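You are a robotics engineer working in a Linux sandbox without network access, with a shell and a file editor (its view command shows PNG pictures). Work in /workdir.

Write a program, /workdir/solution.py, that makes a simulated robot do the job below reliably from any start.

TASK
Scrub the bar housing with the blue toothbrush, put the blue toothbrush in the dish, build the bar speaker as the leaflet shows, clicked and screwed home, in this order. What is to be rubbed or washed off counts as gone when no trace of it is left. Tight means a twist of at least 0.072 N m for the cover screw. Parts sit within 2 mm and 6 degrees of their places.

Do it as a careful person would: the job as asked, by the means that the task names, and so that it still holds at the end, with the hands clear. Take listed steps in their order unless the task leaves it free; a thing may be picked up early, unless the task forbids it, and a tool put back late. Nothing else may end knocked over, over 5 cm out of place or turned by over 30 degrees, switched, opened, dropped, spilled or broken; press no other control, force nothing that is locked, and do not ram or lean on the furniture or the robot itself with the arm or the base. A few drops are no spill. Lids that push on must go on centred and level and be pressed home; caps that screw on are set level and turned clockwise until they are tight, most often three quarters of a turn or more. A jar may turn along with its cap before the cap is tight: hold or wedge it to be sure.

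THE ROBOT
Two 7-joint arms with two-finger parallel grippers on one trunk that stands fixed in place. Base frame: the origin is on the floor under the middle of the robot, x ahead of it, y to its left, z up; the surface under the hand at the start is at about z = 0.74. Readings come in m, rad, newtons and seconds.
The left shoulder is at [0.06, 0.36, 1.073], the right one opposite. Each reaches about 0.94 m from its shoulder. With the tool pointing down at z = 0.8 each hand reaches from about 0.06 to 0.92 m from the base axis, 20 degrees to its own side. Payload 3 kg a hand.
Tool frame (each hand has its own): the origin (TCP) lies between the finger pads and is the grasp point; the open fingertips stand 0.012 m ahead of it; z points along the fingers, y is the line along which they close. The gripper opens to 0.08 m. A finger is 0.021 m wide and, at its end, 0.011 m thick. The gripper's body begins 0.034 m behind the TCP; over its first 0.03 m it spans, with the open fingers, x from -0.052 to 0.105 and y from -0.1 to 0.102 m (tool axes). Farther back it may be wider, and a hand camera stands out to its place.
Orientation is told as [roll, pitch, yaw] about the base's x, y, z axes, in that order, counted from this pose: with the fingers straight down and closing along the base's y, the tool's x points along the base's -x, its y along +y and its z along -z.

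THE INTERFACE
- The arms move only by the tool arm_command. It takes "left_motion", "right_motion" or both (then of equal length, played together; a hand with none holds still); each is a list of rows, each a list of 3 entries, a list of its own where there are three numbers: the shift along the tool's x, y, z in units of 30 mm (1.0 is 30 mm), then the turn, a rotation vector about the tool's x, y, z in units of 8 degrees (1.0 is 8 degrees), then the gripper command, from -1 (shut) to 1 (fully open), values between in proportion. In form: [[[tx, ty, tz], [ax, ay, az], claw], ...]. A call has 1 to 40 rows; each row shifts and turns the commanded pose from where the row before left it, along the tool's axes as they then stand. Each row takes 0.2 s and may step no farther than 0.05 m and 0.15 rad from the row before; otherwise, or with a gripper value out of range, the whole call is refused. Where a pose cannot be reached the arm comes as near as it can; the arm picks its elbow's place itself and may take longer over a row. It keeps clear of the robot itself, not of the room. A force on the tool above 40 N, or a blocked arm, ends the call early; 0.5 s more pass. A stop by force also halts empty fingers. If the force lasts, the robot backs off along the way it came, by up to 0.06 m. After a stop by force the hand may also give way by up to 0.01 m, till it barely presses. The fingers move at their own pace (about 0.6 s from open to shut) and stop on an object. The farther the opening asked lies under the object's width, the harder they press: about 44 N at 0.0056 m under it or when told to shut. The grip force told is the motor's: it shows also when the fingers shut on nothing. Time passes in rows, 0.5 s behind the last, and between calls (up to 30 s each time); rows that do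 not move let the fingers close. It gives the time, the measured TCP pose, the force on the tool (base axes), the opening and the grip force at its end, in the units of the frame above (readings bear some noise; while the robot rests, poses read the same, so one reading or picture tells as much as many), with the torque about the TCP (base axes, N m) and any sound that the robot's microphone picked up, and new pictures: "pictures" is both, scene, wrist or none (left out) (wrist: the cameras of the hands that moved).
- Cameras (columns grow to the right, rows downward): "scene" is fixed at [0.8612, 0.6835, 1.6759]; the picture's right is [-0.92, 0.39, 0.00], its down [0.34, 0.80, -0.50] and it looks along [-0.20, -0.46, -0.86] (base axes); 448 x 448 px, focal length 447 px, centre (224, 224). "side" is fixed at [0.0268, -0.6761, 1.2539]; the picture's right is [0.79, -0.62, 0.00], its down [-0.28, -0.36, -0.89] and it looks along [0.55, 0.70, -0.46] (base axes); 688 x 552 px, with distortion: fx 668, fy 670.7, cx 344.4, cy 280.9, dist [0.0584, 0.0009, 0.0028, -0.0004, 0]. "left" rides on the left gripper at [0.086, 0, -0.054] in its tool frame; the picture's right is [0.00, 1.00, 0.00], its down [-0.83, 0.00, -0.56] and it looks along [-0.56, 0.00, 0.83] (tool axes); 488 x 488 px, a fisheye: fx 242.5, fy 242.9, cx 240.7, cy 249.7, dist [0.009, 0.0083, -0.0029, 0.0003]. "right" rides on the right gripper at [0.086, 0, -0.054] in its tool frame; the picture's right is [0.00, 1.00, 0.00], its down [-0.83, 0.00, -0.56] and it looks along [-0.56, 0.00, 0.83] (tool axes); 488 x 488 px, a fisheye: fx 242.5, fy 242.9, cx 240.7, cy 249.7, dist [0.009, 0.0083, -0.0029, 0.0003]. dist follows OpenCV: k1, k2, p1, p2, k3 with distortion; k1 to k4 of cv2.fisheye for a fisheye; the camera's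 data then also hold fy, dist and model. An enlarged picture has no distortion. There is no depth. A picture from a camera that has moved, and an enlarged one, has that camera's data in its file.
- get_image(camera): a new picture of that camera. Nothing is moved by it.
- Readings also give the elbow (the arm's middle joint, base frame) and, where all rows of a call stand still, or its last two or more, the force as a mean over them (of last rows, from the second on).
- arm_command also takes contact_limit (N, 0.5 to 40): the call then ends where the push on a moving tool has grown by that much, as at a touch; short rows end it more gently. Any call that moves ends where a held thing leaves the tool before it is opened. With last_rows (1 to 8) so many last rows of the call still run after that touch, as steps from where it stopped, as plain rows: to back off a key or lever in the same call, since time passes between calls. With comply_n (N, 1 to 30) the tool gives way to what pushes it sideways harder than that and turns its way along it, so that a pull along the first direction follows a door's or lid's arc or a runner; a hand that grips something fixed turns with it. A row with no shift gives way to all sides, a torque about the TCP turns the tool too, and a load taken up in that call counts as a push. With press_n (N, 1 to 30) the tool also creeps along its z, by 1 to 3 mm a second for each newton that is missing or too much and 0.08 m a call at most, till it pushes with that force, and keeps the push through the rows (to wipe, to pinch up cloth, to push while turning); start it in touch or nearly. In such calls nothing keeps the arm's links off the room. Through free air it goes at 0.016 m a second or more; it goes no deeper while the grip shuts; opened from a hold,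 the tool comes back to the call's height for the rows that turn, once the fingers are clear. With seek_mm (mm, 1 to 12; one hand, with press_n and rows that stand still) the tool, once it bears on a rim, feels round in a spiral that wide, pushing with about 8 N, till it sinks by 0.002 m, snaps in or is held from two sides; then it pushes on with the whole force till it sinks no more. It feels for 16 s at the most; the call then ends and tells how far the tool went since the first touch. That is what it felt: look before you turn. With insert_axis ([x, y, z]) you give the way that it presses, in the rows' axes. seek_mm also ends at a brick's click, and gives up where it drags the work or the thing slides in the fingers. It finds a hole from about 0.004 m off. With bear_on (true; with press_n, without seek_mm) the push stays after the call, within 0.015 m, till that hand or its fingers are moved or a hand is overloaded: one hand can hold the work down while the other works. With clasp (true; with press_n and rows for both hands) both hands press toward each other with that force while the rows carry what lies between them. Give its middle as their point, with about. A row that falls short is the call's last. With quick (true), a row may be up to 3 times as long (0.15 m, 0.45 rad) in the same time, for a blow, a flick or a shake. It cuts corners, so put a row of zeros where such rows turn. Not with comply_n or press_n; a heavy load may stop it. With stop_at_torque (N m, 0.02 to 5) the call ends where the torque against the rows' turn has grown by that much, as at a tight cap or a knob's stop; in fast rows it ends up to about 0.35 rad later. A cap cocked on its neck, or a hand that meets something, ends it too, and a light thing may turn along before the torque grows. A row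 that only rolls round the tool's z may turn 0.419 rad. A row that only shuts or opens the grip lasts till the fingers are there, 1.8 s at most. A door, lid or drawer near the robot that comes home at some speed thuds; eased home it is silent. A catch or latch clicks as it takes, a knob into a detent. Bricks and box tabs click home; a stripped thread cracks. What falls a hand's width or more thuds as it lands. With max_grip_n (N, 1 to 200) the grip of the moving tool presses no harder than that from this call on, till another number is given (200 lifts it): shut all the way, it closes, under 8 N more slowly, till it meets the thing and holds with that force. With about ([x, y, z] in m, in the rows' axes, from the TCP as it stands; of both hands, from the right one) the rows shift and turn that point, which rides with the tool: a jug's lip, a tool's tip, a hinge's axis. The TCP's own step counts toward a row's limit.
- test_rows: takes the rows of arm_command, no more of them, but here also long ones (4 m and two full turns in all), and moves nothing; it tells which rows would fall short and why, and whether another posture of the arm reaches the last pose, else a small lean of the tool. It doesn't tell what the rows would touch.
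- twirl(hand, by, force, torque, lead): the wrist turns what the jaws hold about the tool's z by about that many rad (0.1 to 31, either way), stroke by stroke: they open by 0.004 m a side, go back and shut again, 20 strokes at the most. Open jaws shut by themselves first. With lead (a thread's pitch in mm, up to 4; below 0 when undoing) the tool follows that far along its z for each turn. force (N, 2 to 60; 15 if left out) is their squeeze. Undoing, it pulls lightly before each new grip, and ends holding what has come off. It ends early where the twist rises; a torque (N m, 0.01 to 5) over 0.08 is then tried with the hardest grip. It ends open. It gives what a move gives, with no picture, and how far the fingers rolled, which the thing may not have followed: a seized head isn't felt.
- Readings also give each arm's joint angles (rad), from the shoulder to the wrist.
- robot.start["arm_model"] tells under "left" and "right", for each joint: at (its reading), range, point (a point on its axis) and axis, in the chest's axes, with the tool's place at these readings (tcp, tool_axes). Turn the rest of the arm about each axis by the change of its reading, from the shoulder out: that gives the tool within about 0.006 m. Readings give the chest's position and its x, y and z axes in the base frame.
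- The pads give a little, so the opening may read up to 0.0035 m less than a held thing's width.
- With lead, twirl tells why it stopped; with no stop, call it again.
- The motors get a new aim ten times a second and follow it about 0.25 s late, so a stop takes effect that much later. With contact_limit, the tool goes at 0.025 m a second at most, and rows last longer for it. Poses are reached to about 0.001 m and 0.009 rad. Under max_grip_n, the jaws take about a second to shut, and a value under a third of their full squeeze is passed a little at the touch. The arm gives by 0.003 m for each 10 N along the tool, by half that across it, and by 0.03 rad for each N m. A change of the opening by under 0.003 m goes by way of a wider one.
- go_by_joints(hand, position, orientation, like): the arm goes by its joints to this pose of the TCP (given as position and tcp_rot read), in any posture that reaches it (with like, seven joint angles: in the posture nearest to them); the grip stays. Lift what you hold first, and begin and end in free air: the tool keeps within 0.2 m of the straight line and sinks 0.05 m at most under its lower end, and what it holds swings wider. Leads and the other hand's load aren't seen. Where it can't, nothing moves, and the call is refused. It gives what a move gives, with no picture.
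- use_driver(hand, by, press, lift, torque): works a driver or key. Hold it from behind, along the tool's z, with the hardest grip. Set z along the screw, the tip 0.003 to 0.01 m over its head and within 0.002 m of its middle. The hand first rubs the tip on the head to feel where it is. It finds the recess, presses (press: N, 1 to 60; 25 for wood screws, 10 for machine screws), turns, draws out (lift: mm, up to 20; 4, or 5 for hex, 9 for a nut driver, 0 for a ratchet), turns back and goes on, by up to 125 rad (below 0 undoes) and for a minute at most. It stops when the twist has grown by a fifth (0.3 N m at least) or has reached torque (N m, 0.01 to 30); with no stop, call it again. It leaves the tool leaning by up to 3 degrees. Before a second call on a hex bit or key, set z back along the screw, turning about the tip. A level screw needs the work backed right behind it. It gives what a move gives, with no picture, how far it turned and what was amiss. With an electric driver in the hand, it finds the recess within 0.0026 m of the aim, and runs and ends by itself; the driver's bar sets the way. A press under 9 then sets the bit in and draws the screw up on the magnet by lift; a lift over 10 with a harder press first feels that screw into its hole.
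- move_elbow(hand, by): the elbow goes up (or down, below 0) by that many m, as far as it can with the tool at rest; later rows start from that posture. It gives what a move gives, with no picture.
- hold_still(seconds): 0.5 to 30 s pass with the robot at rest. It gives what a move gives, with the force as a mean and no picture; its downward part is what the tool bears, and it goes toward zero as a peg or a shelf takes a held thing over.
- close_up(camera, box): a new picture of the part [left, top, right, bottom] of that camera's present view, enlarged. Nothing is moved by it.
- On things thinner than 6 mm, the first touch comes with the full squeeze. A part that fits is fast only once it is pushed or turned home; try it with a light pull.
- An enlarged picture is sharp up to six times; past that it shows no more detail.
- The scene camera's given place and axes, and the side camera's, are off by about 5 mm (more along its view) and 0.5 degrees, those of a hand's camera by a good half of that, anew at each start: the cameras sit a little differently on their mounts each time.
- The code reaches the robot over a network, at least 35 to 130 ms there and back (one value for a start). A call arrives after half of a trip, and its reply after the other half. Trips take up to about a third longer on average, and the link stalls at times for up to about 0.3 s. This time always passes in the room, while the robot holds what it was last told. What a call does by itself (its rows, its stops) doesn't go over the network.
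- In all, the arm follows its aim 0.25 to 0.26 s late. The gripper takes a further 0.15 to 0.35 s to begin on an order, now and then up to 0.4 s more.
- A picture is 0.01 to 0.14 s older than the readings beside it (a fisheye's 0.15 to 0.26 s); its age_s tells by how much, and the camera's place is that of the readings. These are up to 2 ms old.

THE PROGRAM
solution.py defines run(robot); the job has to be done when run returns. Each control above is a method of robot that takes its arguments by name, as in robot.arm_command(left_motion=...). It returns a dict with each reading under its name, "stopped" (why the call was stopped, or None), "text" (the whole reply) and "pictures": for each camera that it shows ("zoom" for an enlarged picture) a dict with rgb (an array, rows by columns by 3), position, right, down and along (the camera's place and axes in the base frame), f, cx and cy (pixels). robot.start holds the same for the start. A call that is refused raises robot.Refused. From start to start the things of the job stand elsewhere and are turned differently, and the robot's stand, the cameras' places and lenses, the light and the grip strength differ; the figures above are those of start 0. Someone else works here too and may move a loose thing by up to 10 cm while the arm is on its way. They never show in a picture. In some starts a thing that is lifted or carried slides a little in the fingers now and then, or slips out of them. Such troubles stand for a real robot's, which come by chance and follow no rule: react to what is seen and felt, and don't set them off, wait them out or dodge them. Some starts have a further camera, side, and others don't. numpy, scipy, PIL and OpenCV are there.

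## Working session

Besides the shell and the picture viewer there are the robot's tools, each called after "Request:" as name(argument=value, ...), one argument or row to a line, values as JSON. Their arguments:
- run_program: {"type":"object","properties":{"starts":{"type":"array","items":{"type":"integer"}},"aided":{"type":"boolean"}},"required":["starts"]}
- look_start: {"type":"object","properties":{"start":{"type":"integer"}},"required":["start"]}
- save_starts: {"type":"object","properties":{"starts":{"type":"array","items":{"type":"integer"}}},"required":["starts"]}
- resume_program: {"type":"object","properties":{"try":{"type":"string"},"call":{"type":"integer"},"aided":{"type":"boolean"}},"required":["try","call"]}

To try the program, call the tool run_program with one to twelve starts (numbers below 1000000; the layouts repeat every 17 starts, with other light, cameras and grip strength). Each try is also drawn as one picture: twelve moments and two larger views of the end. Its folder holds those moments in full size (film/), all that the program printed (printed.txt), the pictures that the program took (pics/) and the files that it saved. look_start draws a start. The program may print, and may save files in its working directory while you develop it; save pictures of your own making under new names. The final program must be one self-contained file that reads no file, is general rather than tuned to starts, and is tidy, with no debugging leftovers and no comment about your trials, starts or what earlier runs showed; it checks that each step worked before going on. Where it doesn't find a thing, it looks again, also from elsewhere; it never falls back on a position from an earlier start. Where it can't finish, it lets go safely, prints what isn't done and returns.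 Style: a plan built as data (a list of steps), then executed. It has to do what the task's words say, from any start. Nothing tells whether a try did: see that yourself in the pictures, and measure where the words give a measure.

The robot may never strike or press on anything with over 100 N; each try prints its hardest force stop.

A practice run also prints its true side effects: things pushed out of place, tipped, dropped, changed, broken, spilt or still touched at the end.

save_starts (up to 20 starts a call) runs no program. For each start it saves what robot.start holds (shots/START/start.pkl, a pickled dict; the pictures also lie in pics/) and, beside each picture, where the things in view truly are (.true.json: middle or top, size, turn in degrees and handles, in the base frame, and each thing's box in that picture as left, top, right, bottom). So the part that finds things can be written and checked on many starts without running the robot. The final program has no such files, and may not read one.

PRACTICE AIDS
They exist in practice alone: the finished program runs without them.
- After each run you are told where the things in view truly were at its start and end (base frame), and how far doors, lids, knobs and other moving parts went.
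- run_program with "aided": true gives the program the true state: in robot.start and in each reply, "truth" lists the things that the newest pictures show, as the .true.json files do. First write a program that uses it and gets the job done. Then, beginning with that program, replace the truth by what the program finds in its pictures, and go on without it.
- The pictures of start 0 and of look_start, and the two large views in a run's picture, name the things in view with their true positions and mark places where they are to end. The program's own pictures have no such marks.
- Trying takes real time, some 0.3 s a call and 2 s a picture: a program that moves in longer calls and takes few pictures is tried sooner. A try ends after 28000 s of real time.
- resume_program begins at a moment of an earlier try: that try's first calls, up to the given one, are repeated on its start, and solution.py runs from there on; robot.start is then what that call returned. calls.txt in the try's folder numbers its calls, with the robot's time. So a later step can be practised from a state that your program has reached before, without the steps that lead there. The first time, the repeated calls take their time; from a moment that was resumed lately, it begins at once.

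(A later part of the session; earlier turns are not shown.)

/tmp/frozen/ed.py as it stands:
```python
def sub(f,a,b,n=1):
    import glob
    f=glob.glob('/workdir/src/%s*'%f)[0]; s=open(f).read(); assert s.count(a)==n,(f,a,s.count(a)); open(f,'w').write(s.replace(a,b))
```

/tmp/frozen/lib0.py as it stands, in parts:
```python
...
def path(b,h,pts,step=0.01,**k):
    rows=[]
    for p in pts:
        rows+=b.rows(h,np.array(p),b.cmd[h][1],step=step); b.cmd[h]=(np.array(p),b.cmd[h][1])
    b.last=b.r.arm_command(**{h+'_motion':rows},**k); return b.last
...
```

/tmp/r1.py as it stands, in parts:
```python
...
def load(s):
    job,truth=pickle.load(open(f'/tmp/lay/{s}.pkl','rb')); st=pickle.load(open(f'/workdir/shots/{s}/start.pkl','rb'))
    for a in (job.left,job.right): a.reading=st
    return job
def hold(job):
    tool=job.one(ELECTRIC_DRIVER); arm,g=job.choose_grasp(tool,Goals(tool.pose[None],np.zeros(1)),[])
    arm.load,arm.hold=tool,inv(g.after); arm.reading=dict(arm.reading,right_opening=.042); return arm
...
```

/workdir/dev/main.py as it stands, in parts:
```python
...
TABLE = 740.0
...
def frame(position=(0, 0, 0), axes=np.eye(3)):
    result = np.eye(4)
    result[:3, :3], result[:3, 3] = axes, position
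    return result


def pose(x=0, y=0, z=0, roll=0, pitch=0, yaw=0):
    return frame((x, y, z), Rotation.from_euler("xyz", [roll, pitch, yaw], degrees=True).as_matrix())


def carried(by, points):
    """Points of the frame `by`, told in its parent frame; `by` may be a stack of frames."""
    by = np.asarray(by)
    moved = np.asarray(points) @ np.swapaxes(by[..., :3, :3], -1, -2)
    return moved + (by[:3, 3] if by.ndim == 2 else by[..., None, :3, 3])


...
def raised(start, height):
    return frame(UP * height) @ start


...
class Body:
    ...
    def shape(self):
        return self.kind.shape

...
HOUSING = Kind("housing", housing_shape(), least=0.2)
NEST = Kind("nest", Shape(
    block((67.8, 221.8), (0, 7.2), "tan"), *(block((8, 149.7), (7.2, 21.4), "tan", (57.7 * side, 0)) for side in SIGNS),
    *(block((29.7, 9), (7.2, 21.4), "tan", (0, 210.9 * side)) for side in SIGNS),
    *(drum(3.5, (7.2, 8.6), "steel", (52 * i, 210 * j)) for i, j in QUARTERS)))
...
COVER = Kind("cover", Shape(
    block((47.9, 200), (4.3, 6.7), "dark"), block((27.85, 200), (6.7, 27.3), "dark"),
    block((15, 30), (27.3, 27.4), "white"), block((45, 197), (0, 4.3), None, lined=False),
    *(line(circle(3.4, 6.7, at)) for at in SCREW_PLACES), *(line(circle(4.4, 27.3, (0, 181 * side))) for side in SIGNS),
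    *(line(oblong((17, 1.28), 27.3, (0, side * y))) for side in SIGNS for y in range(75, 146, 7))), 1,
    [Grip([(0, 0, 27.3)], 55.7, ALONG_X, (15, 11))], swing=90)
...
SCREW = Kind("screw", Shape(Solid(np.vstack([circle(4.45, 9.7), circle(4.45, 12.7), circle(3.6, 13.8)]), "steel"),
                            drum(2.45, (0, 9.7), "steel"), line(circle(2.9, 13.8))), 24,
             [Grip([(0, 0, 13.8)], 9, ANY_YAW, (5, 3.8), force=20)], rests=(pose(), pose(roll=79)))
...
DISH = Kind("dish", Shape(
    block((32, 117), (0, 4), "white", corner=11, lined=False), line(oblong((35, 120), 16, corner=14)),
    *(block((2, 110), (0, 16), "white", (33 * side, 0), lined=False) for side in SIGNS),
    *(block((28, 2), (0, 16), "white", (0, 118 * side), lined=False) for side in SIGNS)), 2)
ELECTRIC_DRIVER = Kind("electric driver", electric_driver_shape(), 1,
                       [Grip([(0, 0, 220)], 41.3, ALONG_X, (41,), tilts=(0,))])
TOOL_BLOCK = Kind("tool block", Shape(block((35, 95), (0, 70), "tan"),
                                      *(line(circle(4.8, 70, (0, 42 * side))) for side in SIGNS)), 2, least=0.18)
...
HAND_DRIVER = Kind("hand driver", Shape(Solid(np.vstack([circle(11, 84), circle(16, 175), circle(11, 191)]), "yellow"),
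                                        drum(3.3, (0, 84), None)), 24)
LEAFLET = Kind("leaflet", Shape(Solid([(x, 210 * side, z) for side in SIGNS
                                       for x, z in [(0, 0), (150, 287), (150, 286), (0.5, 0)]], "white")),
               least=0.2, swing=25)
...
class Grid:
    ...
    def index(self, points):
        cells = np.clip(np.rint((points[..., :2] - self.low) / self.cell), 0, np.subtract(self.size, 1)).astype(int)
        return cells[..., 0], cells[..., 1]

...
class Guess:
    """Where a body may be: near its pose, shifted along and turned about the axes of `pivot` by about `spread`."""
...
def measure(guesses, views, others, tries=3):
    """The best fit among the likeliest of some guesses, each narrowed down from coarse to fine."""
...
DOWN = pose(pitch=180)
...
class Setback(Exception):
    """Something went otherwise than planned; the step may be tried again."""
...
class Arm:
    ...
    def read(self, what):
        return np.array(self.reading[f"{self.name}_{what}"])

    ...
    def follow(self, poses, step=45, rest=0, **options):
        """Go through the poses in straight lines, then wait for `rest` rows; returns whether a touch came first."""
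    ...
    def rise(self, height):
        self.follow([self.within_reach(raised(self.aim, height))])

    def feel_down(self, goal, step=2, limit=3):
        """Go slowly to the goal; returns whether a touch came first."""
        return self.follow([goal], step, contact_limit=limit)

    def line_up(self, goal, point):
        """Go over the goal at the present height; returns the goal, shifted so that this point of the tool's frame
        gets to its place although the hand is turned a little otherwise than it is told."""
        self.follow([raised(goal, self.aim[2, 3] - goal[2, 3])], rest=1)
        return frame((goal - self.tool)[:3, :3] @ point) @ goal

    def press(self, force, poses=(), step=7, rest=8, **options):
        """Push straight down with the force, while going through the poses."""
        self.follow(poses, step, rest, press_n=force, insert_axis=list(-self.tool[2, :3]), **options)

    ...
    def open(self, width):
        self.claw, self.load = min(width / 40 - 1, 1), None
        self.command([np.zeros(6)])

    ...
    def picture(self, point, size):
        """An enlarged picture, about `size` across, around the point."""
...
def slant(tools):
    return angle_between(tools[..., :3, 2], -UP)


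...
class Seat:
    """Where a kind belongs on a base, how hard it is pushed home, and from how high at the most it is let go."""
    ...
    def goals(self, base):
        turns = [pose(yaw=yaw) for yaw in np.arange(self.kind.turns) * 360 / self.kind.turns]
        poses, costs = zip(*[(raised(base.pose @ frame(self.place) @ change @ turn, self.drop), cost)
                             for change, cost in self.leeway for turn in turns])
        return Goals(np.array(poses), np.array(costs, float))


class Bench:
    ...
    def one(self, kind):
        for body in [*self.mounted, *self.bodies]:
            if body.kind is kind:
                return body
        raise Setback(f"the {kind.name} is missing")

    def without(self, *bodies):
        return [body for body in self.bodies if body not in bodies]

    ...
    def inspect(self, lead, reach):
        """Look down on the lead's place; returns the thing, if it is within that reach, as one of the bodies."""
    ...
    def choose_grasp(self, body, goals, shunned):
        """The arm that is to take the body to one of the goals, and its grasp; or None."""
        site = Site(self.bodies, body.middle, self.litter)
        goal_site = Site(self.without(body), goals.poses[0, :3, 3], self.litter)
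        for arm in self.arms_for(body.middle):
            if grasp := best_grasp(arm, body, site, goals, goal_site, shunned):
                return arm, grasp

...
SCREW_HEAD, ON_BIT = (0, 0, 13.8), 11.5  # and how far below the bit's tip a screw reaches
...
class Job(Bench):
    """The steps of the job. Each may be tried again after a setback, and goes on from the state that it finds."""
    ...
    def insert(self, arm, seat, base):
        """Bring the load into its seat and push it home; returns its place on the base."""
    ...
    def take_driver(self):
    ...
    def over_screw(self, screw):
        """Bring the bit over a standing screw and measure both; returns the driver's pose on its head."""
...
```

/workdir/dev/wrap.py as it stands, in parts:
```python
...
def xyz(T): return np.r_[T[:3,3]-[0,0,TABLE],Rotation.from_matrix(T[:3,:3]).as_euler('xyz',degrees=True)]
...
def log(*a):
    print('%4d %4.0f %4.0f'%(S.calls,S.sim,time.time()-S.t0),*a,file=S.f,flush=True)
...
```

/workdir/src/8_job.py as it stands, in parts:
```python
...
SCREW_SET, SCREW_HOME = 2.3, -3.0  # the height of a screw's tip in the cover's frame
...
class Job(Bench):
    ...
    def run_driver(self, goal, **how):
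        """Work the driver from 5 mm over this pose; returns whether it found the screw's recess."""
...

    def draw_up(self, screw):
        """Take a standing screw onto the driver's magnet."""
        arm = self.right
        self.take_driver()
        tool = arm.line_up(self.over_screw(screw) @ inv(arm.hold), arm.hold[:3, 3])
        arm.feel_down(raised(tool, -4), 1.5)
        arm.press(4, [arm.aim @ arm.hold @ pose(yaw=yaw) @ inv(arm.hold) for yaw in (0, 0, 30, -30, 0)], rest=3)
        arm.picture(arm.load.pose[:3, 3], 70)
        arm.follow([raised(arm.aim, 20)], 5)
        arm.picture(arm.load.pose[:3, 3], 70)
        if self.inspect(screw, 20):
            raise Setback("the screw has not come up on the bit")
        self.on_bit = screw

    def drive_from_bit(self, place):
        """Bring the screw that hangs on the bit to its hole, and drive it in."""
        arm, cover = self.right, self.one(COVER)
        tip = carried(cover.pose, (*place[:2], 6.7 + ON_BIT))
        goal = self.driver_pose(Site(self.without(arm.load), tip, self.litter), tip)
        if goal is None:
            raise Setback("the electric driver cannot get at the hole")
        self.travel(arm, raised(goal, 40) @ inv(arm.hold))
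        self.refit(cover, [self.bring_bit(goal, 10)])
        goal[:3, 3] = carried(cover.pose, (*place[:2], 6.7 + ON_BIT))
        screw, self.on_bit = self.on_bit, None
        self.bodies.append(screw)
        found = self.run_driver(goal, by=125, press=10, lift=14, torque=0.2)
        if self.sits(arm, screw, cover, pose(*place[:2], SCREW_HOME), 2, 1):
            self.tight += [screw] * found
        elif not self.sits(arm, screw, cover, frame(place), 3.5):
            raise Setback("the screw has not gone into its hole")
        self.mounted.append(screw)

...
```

Request:
resume_program(
  try="054_start14",
  call=115,
)

```text
start 14: the program ran to its end; ended at 363 s after 68 calls; force stops 0; side effects: bar tools power is still touched; picture: runs/063_start14/film.png
truly, at the start (base frame, m): blue toothbrush middle [0.81, 0.129, 0.758], turned -90.0 degrees; bar housing middle [0.565, -0.03, 0.764], turned -90.0 degrees; bar dish top [0.825, -0.115, 0.744], turned -90.0 degrees; bar cover middle [0.701, -0.004, 0.754], turned -94.0 degrees; driver gasket middle [0.53, 0.361, 0.752], turned -90.0 degrees; bar driver middle [0.677, 0.423, 0.753], turned -138.0 degrees; bass tube middle [0.84, 0.311, 0.755], turned 23.0 degrees; driver gasket middle [0.533, 0.271, 0.752], turned -92.0 degrees; bar driver middle [0.861, 0.397, 0.753], turned -109.0 degrees; bass tube middle [0.586, 0.21, 0.755], turned 83.0 degrees; bar battery middle [0.57, -0.578, 0.749], turned -105.0 degrees; main board middle [0.558, -0.498, 0.747], turned -76.0 degrees; driver clamp middle [0.669, 0.301, 0.751], turned -39.0 degrees; rubber foot middle [0.574, -0.394, 0.747], turned 78.0 degrees; driver clamp middle [0.565, 0.441, 0.751], turned -179.0 degrees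; rubber foot middle [0.48, -0.318, 0.747], turned -157.0 degrees
truly, at the end (base frame, m): blue toothbrush middle [0.81, 0.129, 0.758], turned -90.0 degrees; bar housing middle [0.565, -0.03, 0.764], turned -90.0 degrees; bar dish top [0.825, -0.115, 0.744], turned -90.0 degrees; bar cover middle [0.565, -0.029, 0.785], turned -90.0 degrees; driver gasket middle [0.53, 0.361, 0.752], turned -90.0 degrees; bar driver middle [0.677, 0.423, 0.753], turned -138.0 degrees; bass tube middle [0.84, 0.311, 0.755], turned 23.0 degrees; driver gasket middle [0.533, 0.271, 0.752], turned -92.0 degrees; bar driver middle [0.861, 0.397, 0.753], turned -109.0 degrees; bass tube middle [0.586, 0.21, 0.755], turned 83.0 degrees; bar battery middle [0.57, -0.578, 0.749], turned -105.0 degrees; main board middle [0.558, -0.498, 0.747], turned -76.0 degrees; driver clamp middle [0.669, 0.301, 0.751], turned -39.0 degrees; rubber foot middle [0.574, -0.394, 0.747], turned 78.0 degrees; driver clamp middle [0.565, 0.441, 0.751], turned -179.0 degrees; rubber foot middle [0.48, -0.318, 0.747], turned -157.0 degrees
time cap at 19
calls 183 sim 362.7 real 134
```

```bash
cd /workdir; dev/lgm 063 136 999 | grep -v pic | cut -c1-170; cat > /tmp/q.py <<'E'
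import sys; sys.path.insert(0,'/workdir/dev')
import wrap,pickle,numpy as np,cv2
ims=[]
for n in range(39,45):
    v=pickle.load(open(f'/workdir/runs/063_start14/v/v{n:03d}.pkl','rb')); im=v.rgb.astype(np.uint8)
    h,w=im.shape[:2]; c=im[h//2-h//4:h//2+h//4,w//2-w//4:w//2+w//4]
    ims.append(cv2.resize(c,(420,420),interpolation=cv2.INTER_CUBIC))
cv2.imwrite('/tmp/a.png',np.vstack([np.hstack(ims[:3]),np.hstack(ims[3:])])[...,::-1])
E
python3 /tmp/q.py
```

```text
(no output)
```

View /tmp/a.png

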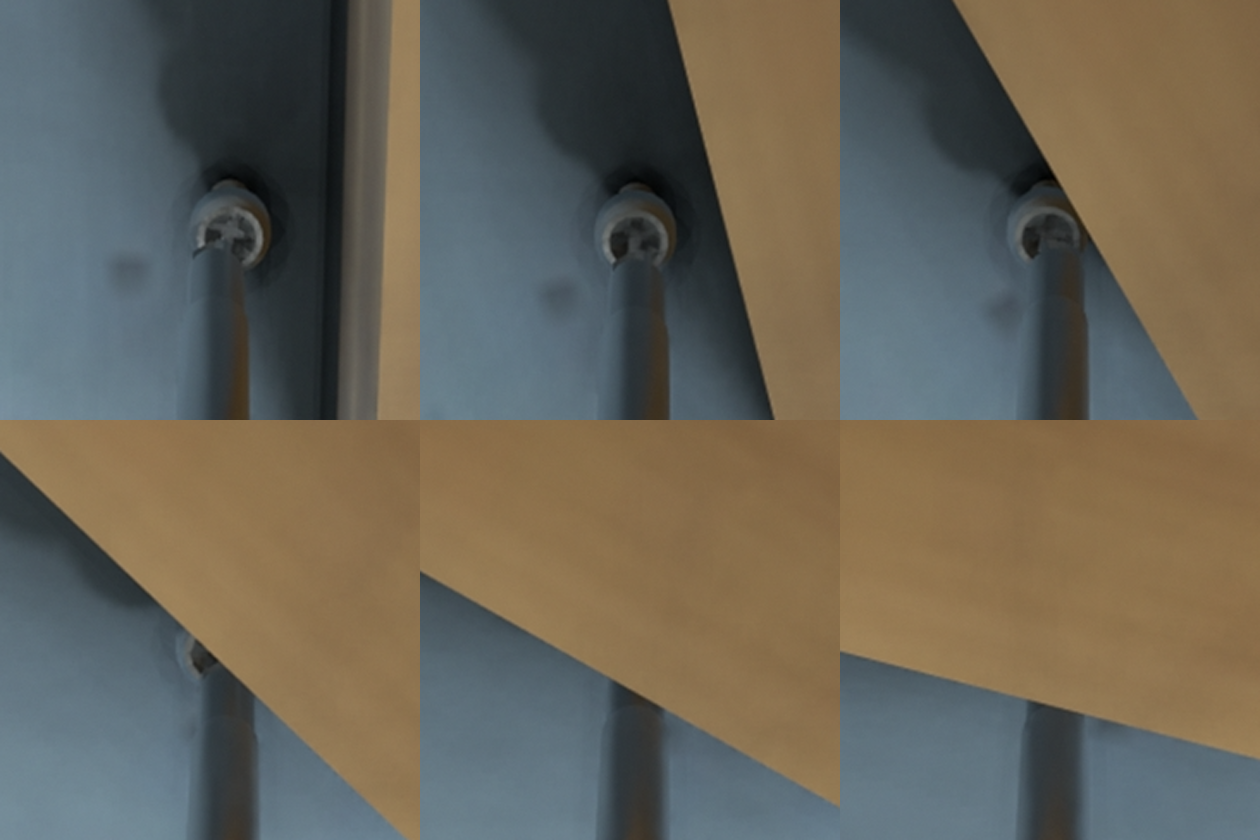

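```bash
cd /workdir; grep -v pic runs/063_start14/log.txt | tail -58 | cut -c1-170
```

```text
 121  277   24    . arm r 22 [ 765.9 -311.9  291.1] [ -0.2  -5.9 -59.9] F [ 0.6 -0.4  1.1] o80.3 q23,31,-23 
 124  282   28    . arm r 13 [ 761.3 -329.   290.7] [ 0.  -6.  30.1] F [0.9 0.6 0. ] o80.3 q7,26,-7 
 126  284   31   fit tool block [ 769.5 -365.5   -0.    -0.     0.1   -0.2] d [-1.  -0.3  0.  -0.  -0.  -0.1] e0.53 c0.92 o1.00 n1755  v034 v035
 126  284   32   fit electric driver [ 769.8 -323.1    6.    -0.1   -0.3    0. ] d [ 0.1  0.4  0.1 -0.1 -0.4  0.2] e0.78 c0.82 o1.00 n1850  v034 v035
 126  284   33   grasp electric driver right [  0.   0. 191.   0.  -0.  90.] open 51 cost 2.4
 127  287   35    . arm r 1 [ 761.2 -328.9  290.7] [ 0. -6. 30.] F [0.2 0.9 0.1] o51.0 q7,26,-7 
 128  290   36    . arm r 9 [ 769.2 -323.3  254.2] [ 0.  -0.1 90.1] F [-0.5  0.1 -0.9] o51.0 q1,33,2 
 129  291   37    . arm r 4 conta=6 [ 768.2 -322.1  236.4] [ 0.  -0.1 90. ] F [-0.3  0.7 -0.7] o51.0 q1,34,2 
 131  293   41   fit electric driver [ 770.4 -322.9    6.6   -0.2   -0.6   -0.5] d [ 0.6  0.1  0.6 -0.1 -0.3 -0.5] e0.74 c0.75 o0.88 n3102  v034 v035 v036
 132  295   42    . arm r 1 [ 768.5 -322.2  227.3] [-0.6  0.2 89.5] F [-0.4  0.3 -0.9] o51.0 q1,34,2 
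 133  297   43    . arm r 6 conta=4 [ 768.3 -322.2  197.6] [-0.6  0.2 89.5] F [ 0.   1.2 -0.2] o51.0 q1,36,2 
 134  299   45    . arm r 1 [ 768.1 -322.4  197.1] [-0.6  0.2 89.5] F [ 0.7  0.3 -0.1] o41.8 q1,36,2 
 136  303   51    . arm r 7 [ 821.1 -318.7  277.2] [ 0.  -0.1 90. ] F [ 0.   0.9 -3.4] o41.8 q1,45,3 
 137  306   54    . arm r 13 conta=6 [ 820.5 -317.8  211.6] [ 0.  -0.1 90. ] F [ 0.1  0.2 -2.8] o41.8 q1,47,3 
 141  309   61   fit electric driver [ 821.3 -316.8   20.9    0.1   -0.2   -0.1] d [ 0.7  0.5  0.6 -0.  -0.2 -0.1] e0.77 c0.59 o1.00 n2898  v037 v038
 141  309   61   fit screw [ 820.6 -318.3    0.     0.6    0.1    0. ] d [ 0.2  0.1  0.   0.6  0.1 -0. ] e0.72 c0.75 o1.00 n358  v037
 142  310   62    . arm r 1 [ 820.2 -319.4  210.3] [ 0.  -0.1 90. ] F [-0.6 -0.3 -2.6] o41.8 q1,47,3 
 143  311   63    . arm r 2 [ 820.3 -319.3  210.4] [ 0.  -0.1 90. ] F [-0.3 -0.3 -3.4] o41.8 q1,47,3 
 144  313   65    . arm r 8 conta=3 [ 820.1 -318.9  203.3] [ 0.4  0.1 90. ] F [ 0.5  0.  -2. ] o41.8 q1,48,3 TOUCH
 144  313   65 TIP [-1.1 -0.3 -0.9]
 145  315   68    . arm r 6 press=6 [ 819.7 -318.5  202.3] [ 0.4  0.  90.1] F [-0.5  1.   3. ] o41.8 q1,48,3 
 145  315   68 TIP 0 [-1.5  0.5 -1.9]
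 146  316   70    . arm r 4 [ 820.9 -319.4  209. ] [ 0.5  0.1 90. ] F [-0.2  0.  -3.4] o41.8 q1,47,3 
 149  319   74    . arm r 2 [ 818.8 -318.8  210.9] [ 0.1 -0.1 75.7] F [ 0.1  0.  -3.1] o41.8 q3,47,1 
 150  320   75    . arm r 2 [ 818.7 -318.   210.3] [ 0.1 -0.1 75.1] F [ 0.4 -0.5 -3.1] o41.8 q3,47,1 
 151  322   77    . arm r 8 conta=3 [ 818.8 -319.4  203.3] [ 0.1 -0.1 75.1] F [ 0.1  0.5 -2. ] o41.8 q2,47,1 TOUCH
 151  322   77 TIP [ 0.6 -0.2 -0.9]
 152  324   79    . arm r 6 press=6 [ 818.8 -319.5  202.9] [ 0.1 -0.1 75.1] F [0.6 0.5 3. ] o41.8 q2,47,1 
 152  324   79 TIP -15 [ 0.6 -0.3 -1.3]
 153  325   81    . arm r 4 [ 817.8 -318.8  208.7] [ 0.2 -0.1 75.1] F [-0.3 -0.8 -2.7] o41.8 q3,47,1 
 156  328   86    . arm r 2 [ 818.4 -318.3  209.2] [ 0.2  0.3 60.5] F [-0.9 -0.3 -3.1] o41.8 q4,47,-1 
 157  329   87    . arm r 2 [ 818.4 -318.4  209.3] [ 0.2  0.3 60.6] F [ 0.2  0.3 -2.6] o41.8 q4,47,-1 
 158  331   89    . arm r 7 conta=3 [ 818.9 -318.5  203.1] [ 0.2  0.3 60.6] F [-0.2 -0.3 -1.6] o41.8 q4,47,-1 TOUCH
 158  331   89 TIP [ 0.2 -0.6 -1.1]
 159  333   91    . arm r 6 press=6 [ 819.4 -318.4  202.9] [ 0.1  0.2 60.6] F [-0.3 -0.6  2.7] o41.8 q4,47,-1 
 159  333   91 TIP -30 [ 1.2 -0.3 -1.3]
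 160  334   94    . arm r 4 [ 817.6 -318.5  208.9] [ 0.1  0.2 60.1] F [-0.7 -0.5 -3.2] o41.8 q4,46,-1 
 163  337   98    . arm r 2 [ 818.3 -318.2  209.5] [ 0.   0.1 45. ] F [ 0.1  1.3 -3.3] o41.8 q6,47,-4 
 164  338   99    . arm r 2 [ 818.5 -319.1  209.3] [ 0.1  0.1 45.1] F [-0.1  0.  -2.4] o41.8 q5,47,-4 
 165  340  101    . arm r 7 conta=3 [ 819.  -319.1  203.2] [ 0.1  0.1 45.1] F [-0.1 -0.5 -1.2] o41.8 q5,47,-4 TOUCH
 165  340  101 TIP [ 0.4 -0.6 -1. ]
 166  342  103    . arm r 6 press=6 [ 819.2 -319.   202.9] [ 0.   0.1 45.1] F [ 0.3 -0.2  2.9] o41.8 q5,47,-4 
 166  342  103 TIP -45 [ 0.7 -0.7 -1.3]
 167  343  105    . arm r 4 [ 818.3 -319.   207.9] [ 0.5 -0.1 44.6] F [ 0.1 -0.2 -3.1] o41.8 q5,47,-3 
 170  346  110    . arm r 2 [ 819.3 -318.6  210. ] [ 0.5 -0.1 30.2] F [ 0.2 -0.2 -3. ] o41.8 q7,47,-6 
 171  347  111    . arm r 2 [ 818.5 -318.7  210.2] [ 0.5 -0.1 29.8] F [-0.6  0.3 -3.1] o41.8 q7,47,-6 
 172  349  113    . arm r 8 conta=3 [ 819.2 -319.7  203. ] [ 0.5 -0.1 29.8] F [ 0.3  0.  -2.2] o41.8 q6,47,-6 TOUCH
 172  349  113 TIP [ 0.3  0.2 -1.2]
 173  351  116    . arm r 6 press=6 [ 819.3 -319.8  202.6] [ 0.5 -0.2 29.8] F [-1.  -0.1  3.5] o41.8 q6,47,-6 
 173  351  116 TIP -60 [ 0.6  0.2 -1.6]
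 174  352  118    . arm r 4 [ 818.2 -319.1  209.2] [ 0.2  0.4 30.3] F [ 0.   0.1 -3.4] o41.8 q7,47,-6 
 177  355  123    . arm r 2 [ 818.7 -318.4  209.5] [ 0.2  0.3 15.7] F [ 0.6  0.5 -2.2] o41.8 q8,47,-8 
 178  356  124    . arm r 2 [ 818.7 -318.4  210.3] [ 0.2  0.3 15.5] F [ 0.3 -0.5 -2. ] o41.8 q8,47,-8 
 179  358  126    . arm r 8 conta=3 [ 819.5 -318.2  203.3] [ 0.2  0.4 15.5] F [-0.1 -0.1 -1. ] o41.8 q8,48,-8 TOUCH
 179  358  126 TIP [-0.4  0.  -0.9]
 180  360  129    . arm r 6 press=6 [ 819.7 -318.2  203.2] [ 0.1  0.3 15.5] F [-0.1 -0.5  3.2] o41.8 q8,48,-8 
 180  360  129 TIP -75 [ 0.2 -0.1 -1. ]
 181  361  131    . arm r 4 [ 818.3 -318.8  208.2] [ 0.1  0.3 15. ] F [-1.1  0.1 -3. ] o41.8 q8,47,-8 
```

```bash
cd /workdir; cat > dev/x5.py <<'E'
import sys; sys.path.insert(0,'/workdir/dev')
import wrap
from wrap import *
def draw_up(self,screw):
    arm=self.right; self.take_driver()
    goal=self.over_screw(screw)
    for force in (11,11,15,20):
        g=goal
        arm.follow([raised(g,6)@inv(arm.hold)])
        tool=arm.line_up(g@inv(arm.hold),arm.hold[:3,3]); arm.feel_down(raised(tool,-5),1.5)
        log('TIP',carried(arm.load.pose,(0,0,0))-goal[:3,3])
        for k in range(2):
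            arm.press(force,rest=6)
            log('TIP',force,carried(arm.load.pose,(0,0,0))-goal[:3,3],arm.read('torque')*1000)
        arm.follow([raised(g,12)@inv(arm.hold)],3)
        v=arm.picture(goal[:3,3],70)
        fit=measure([Guess(screw,(1,1,0.1,2,2,0))],[v],self.without(screw))
        if fit.good: screw.pose=frame(fit.body.pose[:3,3]); goal[:3,3]=carried(fit.body.pose,SCREW_HEAD)
        else: break
    arm.rise(30); arm.picture(arm.load.pose[:3,3],70)
    raise TimeoutError
Job.draw_up=draw_up
E
```

```text
(no output)
```

Request:
resume_program(
  try="054_start14",
  call=115,
)

```text
start 14: the program ran to its end; ended at 353 s after 61 calls; force stops 0; side effects: bar tools power is still touched; picture: runs/064_start14/film.png
truly, at the start (base frame, m): blue toothbrush middle [0.81, 0.129, 0.758], turned -90.0 degrees; bar housing middle [0.565, -0.03, 0.764], turned -90.0 degrees; bar dish top [0.825, -0.115, 0.744], turned -90.0 degrees; bar cover middle [0.701, -0.004, 0.754], turned -94.0 degrees; driver gasket middle [0.53, 0.361, 0.752], turned -90.0 degrees; bar driver middle [0.677, 0.423, 0.753], turned -138.0 degrees; bass tube middle [0.84, 0.311, 0.755], turned 23.0 degrees; driver gasket middle [0.533, 0.271, 0.752], turned -92.0 degrees; bar driver middle [0.861, 0.397, 0.753], turned -109.0 degrees; bass tube middle [0.586, 0.21, 0.755], turned 83.0 degrees; bar battery middle [0.57, -0.578, 0.749], turned -105.0 degrees; main board middle [0.558, -0.498, 0.747], turned -76.0 degrees; driver clamp middle [0.669, 0.301, 0.751], turned -39.0 degrees; rubber foot middle [0.574, -0.394, 0.747], turned 78.0 degrees; driver clamp middle [0.565, 0.441, 0.751], turned -179.0 degrees; rubber foot middle [0.48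, -0.318, 0.747], turned -157.0 degrees
truly, at the end (base frame, m): blue toothbrush middle [0.81, 0.129, 0.758], turned -90.0 degrees; bar housing middle [0.565, -0.03, 0.764], turned -90.0 degrees; bar dish top [0.825, -0.115, 0.744], turned -90.0 degrees; bar cover middle [0.565, -0.029, 0.785], turned -90.0 degrees; driver gasket middle [0.53, 0.361, 0.752], turned -90.0 degrees; bar driver middle [0.677, 0.423, 0.753], turned -138.0 degrees; driver gasket middle [0.533, 0.271, 0.752], turned -92.0 degrees; bar driver middle [0.861, 0.397, 0.753], turned -109.0 degrees; bass tube middle [0.586, 0.21, 0.755], turned 83.0 degrees; bar battery middle [0.57, -0.578, 0.749], turned -105.0 degrees; main board middle [0.558, -0.498, 0.747], turned -76.0 degrees; driver clamp middle [0.669, 0.301, 0.751], turned -39.0 degrees; rubber foot middle [0.574, -0.394, 0.747], turned 78.0 degrees; driver clamp middle [0.565, 0.441, 0.751], turned -179.0 degrees; rubber foot middle [0.48, -0.318, 0.747], turned -157.0 degrees; radio module middle [0.592, -0.298, 0.75], turned -122.0 degrees
time cap at 19
calls 176 sim 352.7 real 120
```

```bash
cd /workdir; grep -v pic runs/064_start14/log.txt | awk '$1>=141' | cut -c1-190;  cat > /tmp/q.py <<'E'
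import sys; sys.path.insert(0,'/workdir/dev')
import wrap,pickle,numpy as np,cv2,glob
ims=[]
for f in sorted(glob.glob(f'/workdir/runs/{sys.argv[1]}*/v/v*.pkl'))[int(sys.argv[2])-1:][:6]:
    v=pickle.load(open(f,'rb')); im=v.rgb.astype(np.uint8)
    h,w=im.shape[:2]; c=im[h//2-h//3:h//2+h//3,w//2-w//3:w//2+w//3]
    ims.append(cv2.resize(c,(380,380),interpolation=cv2.INTER_CUBIC))
ims+=[ims[0]*0]*(6-len(ims))
cv2.imwrite('/tmp/a.png',np.vstack([np.hstack(ims[:3]),np.hstack(ims[3:])])[...,::-1])
E
python3 /tmp/q.py 064 39
```

```text
 141  307   59   fit electric driver [ 821.  -315.9   22.3    0.3   -0.1   -0.4] d [ 0.8  1.5  0.5  0.3 -0.3 -0.3] e0.78 c0.59 o1.00 n2844  v037 v038
 141  307   59   fit screw [ 820.6 -318.5    0.     0.5    0.     0. ] d [ 0.2 -0.1 -0.   0.5  0.  -0. ] e0.72 c0.76 o1.00 n387  v037
 142  308   60    . arm r 1 [ 820.  -319.5  209.1] [ 0.2 -0.2 90.4] F [-0.7 -0.3 -2.7] o41.7 q1,47,3 
 143  309   61    . arm r 2 [ 820.2 -319.6  209.5] [ 0.1 -0.2 90.4] F [ 1.1  0.1 -2.9] o41.7 q1,47,3 
 144  311   63    . arm r 8 conta=3 [ 820.7 -319.6  202.9] [ 0.1 -0.2 90.4] F [-0.8  0.6 -2.6] o41.7 q1,47,3 TOUCH
 144  311   63 TIP [ 0.4  1.1 -1. ]
 145  313   65    . arm r 6 press=11 [ 821.7 -320.   201.8] [-0.1 -0.1 90.4] F [ 0.1 -0.4  7.5] o41.7 q1,48,3 
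 145  313   65 TIP 11 [ 2.2  0.1 -2.1] [-10.  90.  50.]
 146  315   69    . arm r 6 press=11 [ 821.5 -320.1  201.8] [-0.2  0.  90.4] F [-0.2 -0.4  7.2] o41.7 q1,48,3 
 146  315   69 TIP 11 [ 2.4 -0.1 -2.1] [-50. -40.  20.]
 147  316   71    . arm r 5 [ 819.9 -319.3  208.9] [ 0.5  0.1 90.4] F [-0.2  0.8 -2.2] o41.7 q1,47,3 
 150  319   75    . arm r 1 [ 819.9 -319.3  208.9] [ 0.5  0.1 90.4] F [-0.7 -0.2 -2.7] o41.7 q1,47,3 
 151  320   76    . arm r 2 [ 819.9 -319.3  208.9] [ 0.5  0.1 90.4] F [ 0.9  1.2 -3.2] o41.7 q1,47,3 
 152  322   78    . arm r 7 conta=3 [ 820.5 -319.   202. ] [ 0.5  0.1 90.4] F [ 0.6 -0.8 -2.7] o41.7 q1,48,3 TOUCH
 152  322   78 TIP [-0.4 -0.2 -1.9]
 153  324   81    . arm r 6 press=11 [ 821.8 -319.3  201.8] [ 0.4  0.2 90.1] F [-0.5 -0.5  6.4] o41.7 q1,48,3 
 153  324   81 TIP 11 [ 1.2 -0.8 -2.1] [-10. -50.  30.]
 154  325   83    . arm r 6 press=11 [ 820.9 -318.9  201.7] [ 0.4  0.1 90.1] F [ 0.3 -0.2  8.3] o41.7 q1,48,3 
 154  325   83 TIP 11 [ 0.3 -0.1 -2.2] [-50. -30.   0.]
 155  327   85    . arm r 5 [ 819.2 -318.6  209. ] [ 0.9  0.2 90.1] F [ 0.3 -0.3 -2.9] o41.7 q1,47,3 
 158  329   89    . arm r 1 [ 819.4 -318.6  208.9] [ 0.9  0.2 90.1] F [-0.6  0.2 -4.1] o41.7 q1,47,3 
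 159  330   90    . arm r 2 [ 818.4 -319.   209.1] [ 0.8  0.2 90.1] F [-0.1  0.2 -2.2] o41.7 q1,47,3 
 160  333   92    . arm r 8 conta=3 [ 820.1 -318.4  201.9] [ 0.8  0.2 90.1] F [-0.1 -0.6 -1.3] o41.7 q1,48,3 TOUCH
 160  333   92 TIP [-0.4 -0.5 -2. ]
 161  334   95    . arm r 6 press=15 [ 821.2 -317.8  201.6] [ 0.2  0.  90.1] F [ 0.9 -0.8 11. ] o41.7 q1,48,3 
 161  334   95 TIP 15 [ 2.6  0.8 -2.3] [ 110. -170.   20.]
 162  336   97    . arm r 6 press=15 [ 820.9 -318.1  201.6] [ 0.3  0.1 90.1] F [ 0.2  0.7 12.1] o41.7 q1,48,3 
 162  336   97 TIP 15 [ 2.1  0.1 -2.3] [ 20. -70. -20.]
 163  338   99    . arm r 5 [ 817.  -318.7  205.8] [ 0.7 -0.1 90.5] F [-0.1 -1.4 -2.9] o41.7 q1,47,3 
 166  340  103    . arm r 1 [ 815.7 -317.   208.7] [ 0.7 -0.1 90.5] F [-0.5 -0.1 -3.7] o41.7 q1,46,4 
 167  341  104    . arm r 2 [ 815.7 -317.1  208.8] [ 0.6 -0.1 90.5] F [-0.3 -0.2 -2.4] o41.7 q1,46,4 
 168  343  106    . arm r 7 conta=3 [ 816.7 -318.3  202. ] [ 0.6 -0.1 90.5] F [-0.2  0.1 -2.3] o41.7 q1,47,4 TOUCH
 168  343  106 TIP [-0.1 -0.4 -1.9]
 169  345  108    . arm r 6 press=20 [ 819.5 -317.9  201.8] [-0.3  0.  90.5] F [ 0.1 -0.1 17. ] o41.7 q1,47,4 
 169  345  108 TIP 20 [ 5.5 -0.4 -2.1] [-140.  160.    0.]
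 170  347  110    . arm r 6 press=20 [ 819.5 -318.3  201.8] [-0.3  0.1 90.5] F [ 0.3 -0.6 16.7] o41.7 q1,47,4 
 170  347  110 TIP 20 [ 5.5 -1.1 -2.1] [-170.   80.   30.]
 171  348  113    . arm r 5 [ 813.3 -317.1  201.9] [ 1.2 -0.2 90. ] F [ 0.3 -0.5 -1.4] o41.7 q1,47,4 
 174  351  118    . arm r 1 [ 813.4 -317.2  232. ] [ 1.2 -0.2 90. ] F [-0.7 -0.2 -1.9] o41.7 q1,45,4 
```

View /tmp/a.png

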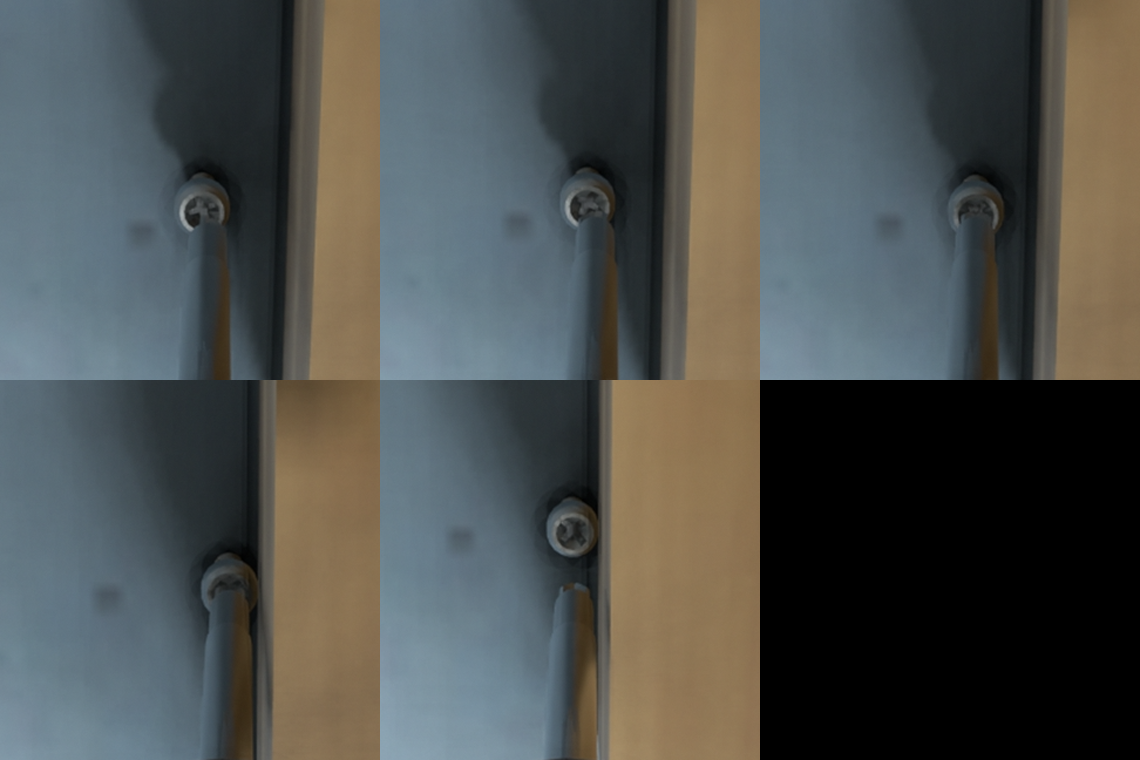

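```bash
cd /workdir; grep -h -B4 -A1 " use " runs/050_start17/log.txt | grep -v pic | cut -c1-210 | head -40; grep -h -B3 -A8 " use " runs/054_start14/log.txt | cut -c1-200; cat /tmp/hard.txt 2>/dev/null | head; ls /tmp/lay* | head -30; cat dev/plan.py
```

```text
 827 1714 2568   fit electric driver [ 475.3 -108.4   54.8   -0.6   -0.1 -165.3] d [-1.   2.2  0.   0.6  0.3 -0. ] e0.72 c0.80 o1.00 n959  v147
 827 1714 2569   fit screw [ 476.  -111.8   33.5    0.    -0.3  -30.2] d [-0.8 -0.3 -0.  -0.2 -0.4 -0. ] e0.69 c0.72 o1.00 n369  v147
 828 1715 2570    . arm r 2 [ 476.3 -111.   245.2] [  0.    0.2 104.7] F [ 0.2 -0.7 -2.6] o41.9 q3,-5,28 
 829 1716 2571    . arm r 2 [ 476.3 -111.   243. ] [  0.    0.2 104.8] F [ 1.1 -0.4 -2.7] o41.9 q3,-4,28 
 830 1745 2622    . use r 0 [ 473.2 -110.9  229.9] [ -0.7   0.1 104.9] F [ 0.2 -0.1 -4.8] o42.1 q4,-4,28  turned: 0.0 stopped: the bit climbs out: the screw is home, or wants a harder push
 831 1746 2624    . arm r 1 [ 473.  -110.4  245.9] [ -0.6   0.2 104.9] F [ 0.6 -0.4 -3.8] o42.1 q4,-5,27 
--
 841 1762 2654   fit electric driver [ 479.3  251.4   54.9    0.1    0.2 -105.7] d [-0.4 -0.1 -0.  -0.   0.1 -0. ] e0.72 c0.80 o1.00 n1029  v150
 841 1762 2654   fit screw [479.  251.   33.6  -0.3   0.1 119.4] d [-0.4  0.8  0.  -0.1 -0.2  0. ] e0.69 c0.67 o1.00 n292  v150
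 842 1764 2656    . arm r 2 [478.3 251.1 245.5] [ -0.4   0.5 164.3] F [-0.4  0.  -3.1] o41.6 q32,45,35 
 843 1765 2657    . arm r 2 [477.7 249.8 242.7] [ -0.4   0.5 164.3] F [-0.1  0.1 -3.1] o41.6 q32,45,35 
 844 1793 2720    . use r 0 [475.2 249.3 231. ] [ -0.8   0.7 164.9] F [-0.9  0.1 -2.8] o41.7 q32,44,35  stopped: the force on the tool passed its limit at 40 N (the readings are from after the stop); the comman
 845 1794 2721    . arm r 1 [475.3 249.1 246.3] [ -0.8   0.7 164.8] F [-0.6  0.1 -3.1] o41.7 q32,44,35 
--
 855 1811 2745   fit electric driver [ 552.5 -112.2   54.6    0.1    0.2 -150.2] d [ 0.2  0.4  0.  -0.  -0.1  0.4] e0.65 c0.80 o1.00 n1042  v153
 855 1811 2745   fit screw [ 552.4 -112.3   33.8   -0.1    0.6  -60.6] d [ 0.4  0.  -0.   0.4  0.3 -0. ] e0.74 c0.86 o1.00 n288  v153
 856 1812 2747    . arm r 2 [ 551.8 -112.4  245. ] [ -0.2   0.5 118.8] F [ 0.1  0.4 -2.9] o41.7 q3,7,24 
 857 1813 2749    . arm r 2 [ 551.9 -112.6  243. ] [ -0.2   0.5 118.8] F [-0.1 -0.8 -2.6] o41.7 q3,7,24 
 858 1844 2814    . use r 0 [ 548.6 -112.   230.8] [ -1.    0.6 119.4] F [-0.1 -0.1 -3.5] o41.7 q3,7,24  turned: 0.0 stopped: the bit climbs out: the screw is home, or wants a harder push
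 859 1845 2815    . arm r 1 [ 548.1 -111.3  245.7] [ -1.    0.6 119.4] F [ 0.   0.1 -3.4] o41.8 q3,6,24 
--
 869 1861 2840   fit electric driver [ 557.4  249.2   55.6    0.4    0.3 -105.8] d [-0.  -0.   0.   0.  -0.1 -0.1] e0.74 c0.80 o1.00 n1036  v156
 869 1861 2841   fit screw [555.4 250.1  33.7  -0.3  -0.4  29.4] d [-1.1  0.8  0.  -0.2 -0.4  0. ] e0.62 c0.87 o1.00 n257  v156
 870 1863 2843    . arm r 2 [554.2 249.4 246. ] [ -0.4   0.7 163.9] F [ 0.2  0.5 -2.4] o41.8 q36,56,31 
 871 1864 2844    . arm r 2 [554.5 248.5 242.8] [ -0.3   0.7 163.8] F [ 0.9  0.3 -2.8] o41.8 q36,56,31 
 872 1890 2892    . use r 0 [552.8 248.5 231.1] [ -0.6   0.7 164.3] F [ 0.5 -0.1 -2.3] o41.8 q35,56,31  stopped: the force on the tool passed its limit at 40 N (the readings are from after the stop); the comman
 873 1891 2894    . arm r 1 [552.7 249.  245.2] [ -0.6   0.7 164.4] F [ 0.2 -0.2 -2.9] o41.8 q36,56,31 
 140  310  776   fit screw [ 820.6 -318.1    0.     0.6   -0.    -0. ] d [-0.1  0.4  0.   0.6 -0.   0. ] e0.74 c0.66 o1.00 n342  v037
 141  312  779    . arm r 2 [ 820.4 -318.8  213. ] [-0.2  0.1 89.9] F [-0.1  0.2 -3.6] o41.8 q1,47,3 
 142  313  780    . arm r 2 [ 820.3 -317.5  208.9] [-0.2  0.1 89.9] F [ 0.9  0.6 -3.4] o41.8 q1,47,3 
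 143  407  910    . use r 0 [ 819.7 -317.   203.9] [-0.4 -0.3 75.7] F [ 0.8 -0.8 -2.8] o41.8 q2,47,2  turned: 0.0 stopped: the bit has found no recess
 144  408  912    . arm r 1 [ 819.5 -316.9  218.8] [-0.4 -0.3 75.7] F [-0.1 -0.1 -3.6] o41.8 q2,46,2 
 146  409  916   pic v039 right
 146  409  916   fit screw [ 821.8 -315.1   17.6   -0.2   -0.3  -14.5] d [ 1.4  1.1  0.6 -0.3 -0.  -0. ] e0.44 c0.38 o1.00 n232 BAD v039
 146  409  916 SETBACK the screw has not come up on the bit
 147  412  920    . arm r 7 [ 769.4 -323.   275.6] [-0.1  0.  90.2] F [ 0.2  0.2 -3.9] o41.8 q-1,32,5 
 148  413  921    . arm r 2 conta=6 [ 770.7 -324.6  267.6] [-0.1 -0.2 90.2] F [-0.9  1.1 -1.6] o41.8 q-1,32,5 
 150  414  924   pic v040 right
 150  414  925   fit electric driver [ 771.3 -323.6   76.9    0.4   -0.1   -0. ] d [ 0.5  0.5 -0.1  0.2 -0.1 -0.1] e0.75 c0.63 o1.00 n1185  v040
0.pkl
1.pkl
10.pkl
11.pkl
12.pkl
13.pkl
14.pkl
15.pkl
16.pkl
2.pkl
3.pkl
4.pkl
5.pkl
6.pkl
7.pkl
8.pkl
9.pkl
a.txt
b.txt
log.txt
"""plan.py layouts: offline grasp planning for every part"""
import sys; sys.path.insert(0,'/workdir/dev')
import wrap; from wrap import *
def show(g): return 'none' if g is None else '%s open %.0f cost %.1f'%(xyz(raised(g.before@DOWN,TABLE)).round(0),g.opening,g.cost)
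for s in map(int,sys.argv[1:]):
    job,truth=pickle.load(open(f'/tmp/lay/{s}.pkl','rb')); st=pickle.load(open(f'/workdir/shots/{s}/start.pkl','rb'))
    for a in (job.left,job.right): a.reading=st
    H=job.one(HOUSING); t0=time.time(); worst=0; job.one(BRUSH).pose=pose(*(H.pose[:2,3]+(245,159)),TABLE+9.5)
    def test(b,goals):
        global worst
        t=time.time(); c=job.choose_grasp(b,goals,[]); t=time.time()-t
        rel=(xyz(b.pose)-np.r_[H.pose[:2,3],0,0,0,0]).round(0)
        if c is None or c[1].cost>float(os.environ.get('C',6)) or t>4:
            print(s,b.kind.name,rel,*([c[0].name,show(c[1]),'tool',xyz(b.pose@c[1].before@DOWN)[3:].round(0)] if c else ['NONE']),'%.1fs'%t,flush=True)
        if c is None:
            arm=job.arms_for(b.middle)[0]; spot=job.free_spot(arm)
            poses = np.array([frame(spot) @ pose(yaw=yaw) @ resting(b.kind, rest) for rest in b.kind.rests for yaw in range(0, 360, 15)]); poses = poses[poses[:, 0, 2] > -0.01]
            t=time.time(); c=job.choose_grasp(b,Goals(poses, angle_between(poses[:, :3, 2], UP) / 12),[]); print('    aside',spot[:2]-H.pose[:2,3],show(c and c[1]),'%.1fs'%(time.time()-t))
        return c
    try:
        b=job.one(BRUSH); c=test(b,Goals(job.brush_pose(0,-55)[None],np.zeros(1)))
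        g=Seat(BRUSH, DISH, (0, 0, 4), leeway=IN_DISH).goals(job.one(DISH)); arm=c[0]
        cost,goal=g.best(arm,c[1].after,np.array(0.),12.5,Site(job.without(b),g.poses[0,:3,3],job.litter)); b.pose=goal
        if cost>8: print(s,'dish cost %.1f'%cost)
    except Exception as e: print(s,'brush',repr(e))
    for name,act,*seat in PLAN[4:23]:
        if not seat: continue
        seat=seat[0]; bs=[x for x in job.without(*job.mounted) if x.kind is seat.kind]
        goals=seat.goals(job.one(seat.base))
        if bs: b=bs[0]; test(b,goals)
        else: b=Body(seat.kind,pose()); job.bodies.append(b); print(s,'no',seat.kind.name)
        b.pose=raised(goals.poses[0],-seat.drop); job.mounted.append(b)
    tool=job.one(ELECTRIC_DRIVER); c=test(tool,Goals(tool.pose[None],np.zeros(1)))
    if c:
      for b in job.mounted[-4:]:
        seat = Seat(ELECTRIC_DRIVER, SCREW, (0, 0, 13.8), leeway=[(lean @ pose(yaw=yaw), cost) for lean, cost in DRIVER_LEANS for yaw in range(0, 360, 45)])
        g=seat.goals(b); cost,goal=g.best(job.right,c[1].after,np.array(0.),41,Site(job.without(tool),g.poses[0,:3,3],job.litter))
        if cost>2: print(s,'driver at',b.pose[:2,3],'cost %.1f'%cost,xyz(goal)[3:])
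    print(s,'done %.0fs'%(time.time()-t0),flush=True)
```

```bash
cd /workdir; cat > /tmp/e1.py <<'E'
import sys; sys.path.insert(0,'/workdir/dev')
from ed import sub
s=open('/workdir/src/8_job.py').read()
a=s.index('    def draw_up(self, screw):'); b=s.index('    def drive_from_bit(')
s=s[:a]+'''    def draw_up(self, screw):
        """Take a standing screw onto the driver's magnet."""
        self.take_driver()
        for _ in range(3):
            self.run_driver(self.over_screw(screw), by=1, press=4, lift=20)
            if not (left := self.inspect(screw, 30)):
                self.on_bit = screw
                return
            screw = self.at_work = left
            if screw.pose[2, 2] < 0.95:
                break
        raise Setback("the screw has not come up on the bit")

'''+s[b:]
open('/workdir/src/8_job.py','w').write(s)
E
python3 /tmp/e1.py; dev/go 054_start14 19 "last=19,cap=800"
cat > /tmp/sc.py <<'E'
import sys; sys.path.insert(0,'/workdir/dev')
import wrap; from wrap import *
def show(g): return 'none' if g is None else '%s open %.0f cost %.1f'%(xyz(raised(g.before@DOWN,TABLE)).round(0),g.opening,g.cost)
for s in range(17):
    job,truth=pickle.load(open(f'/tmp/lay/{s}.pkl','rb')); st=pickle.load(open(f'/workdir/shots/{s}/start.pkl','rb'))
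    for a in (job.left,job.right): a.reading=st
    H=job.one(HOUSING)
    job.bodies=[b for b in job.bodies if b.kind in (HOUSING,NEST,TOOL_BLOCK,ELECTRIC_DRIVER,HAND_DRIVER,LEAFLET,DISH,SCREW)]
    C=Body(COVER,H.pose@pose(z=31.1)); job.bodies.append(C)
    for b in [b for b in job.bodies if b.kind is SCREW]:
        c=job.choose_grasp(b,Seat(SCREW,COVER,(38.5,-181,SCREW_SET)).goals(C),[])
        if c is None or c[1].cost>7: print(s,xyz(b.pose).round(0),(b.pose[:2,3]-job.one(TOOL_BLOCK).pose[:2,3]).round(0),*([c[0].name,show(c[1]),'slant %.0f'%slant(b.pose@c[1].before)] if c else ['NONE']),flush=True)
E
(OMP_NUM_THREADS=1 python3 /tmp/sc.py > /tmp/sc.txt 2>&1 &)
```

```text
054_start14 call 115
```

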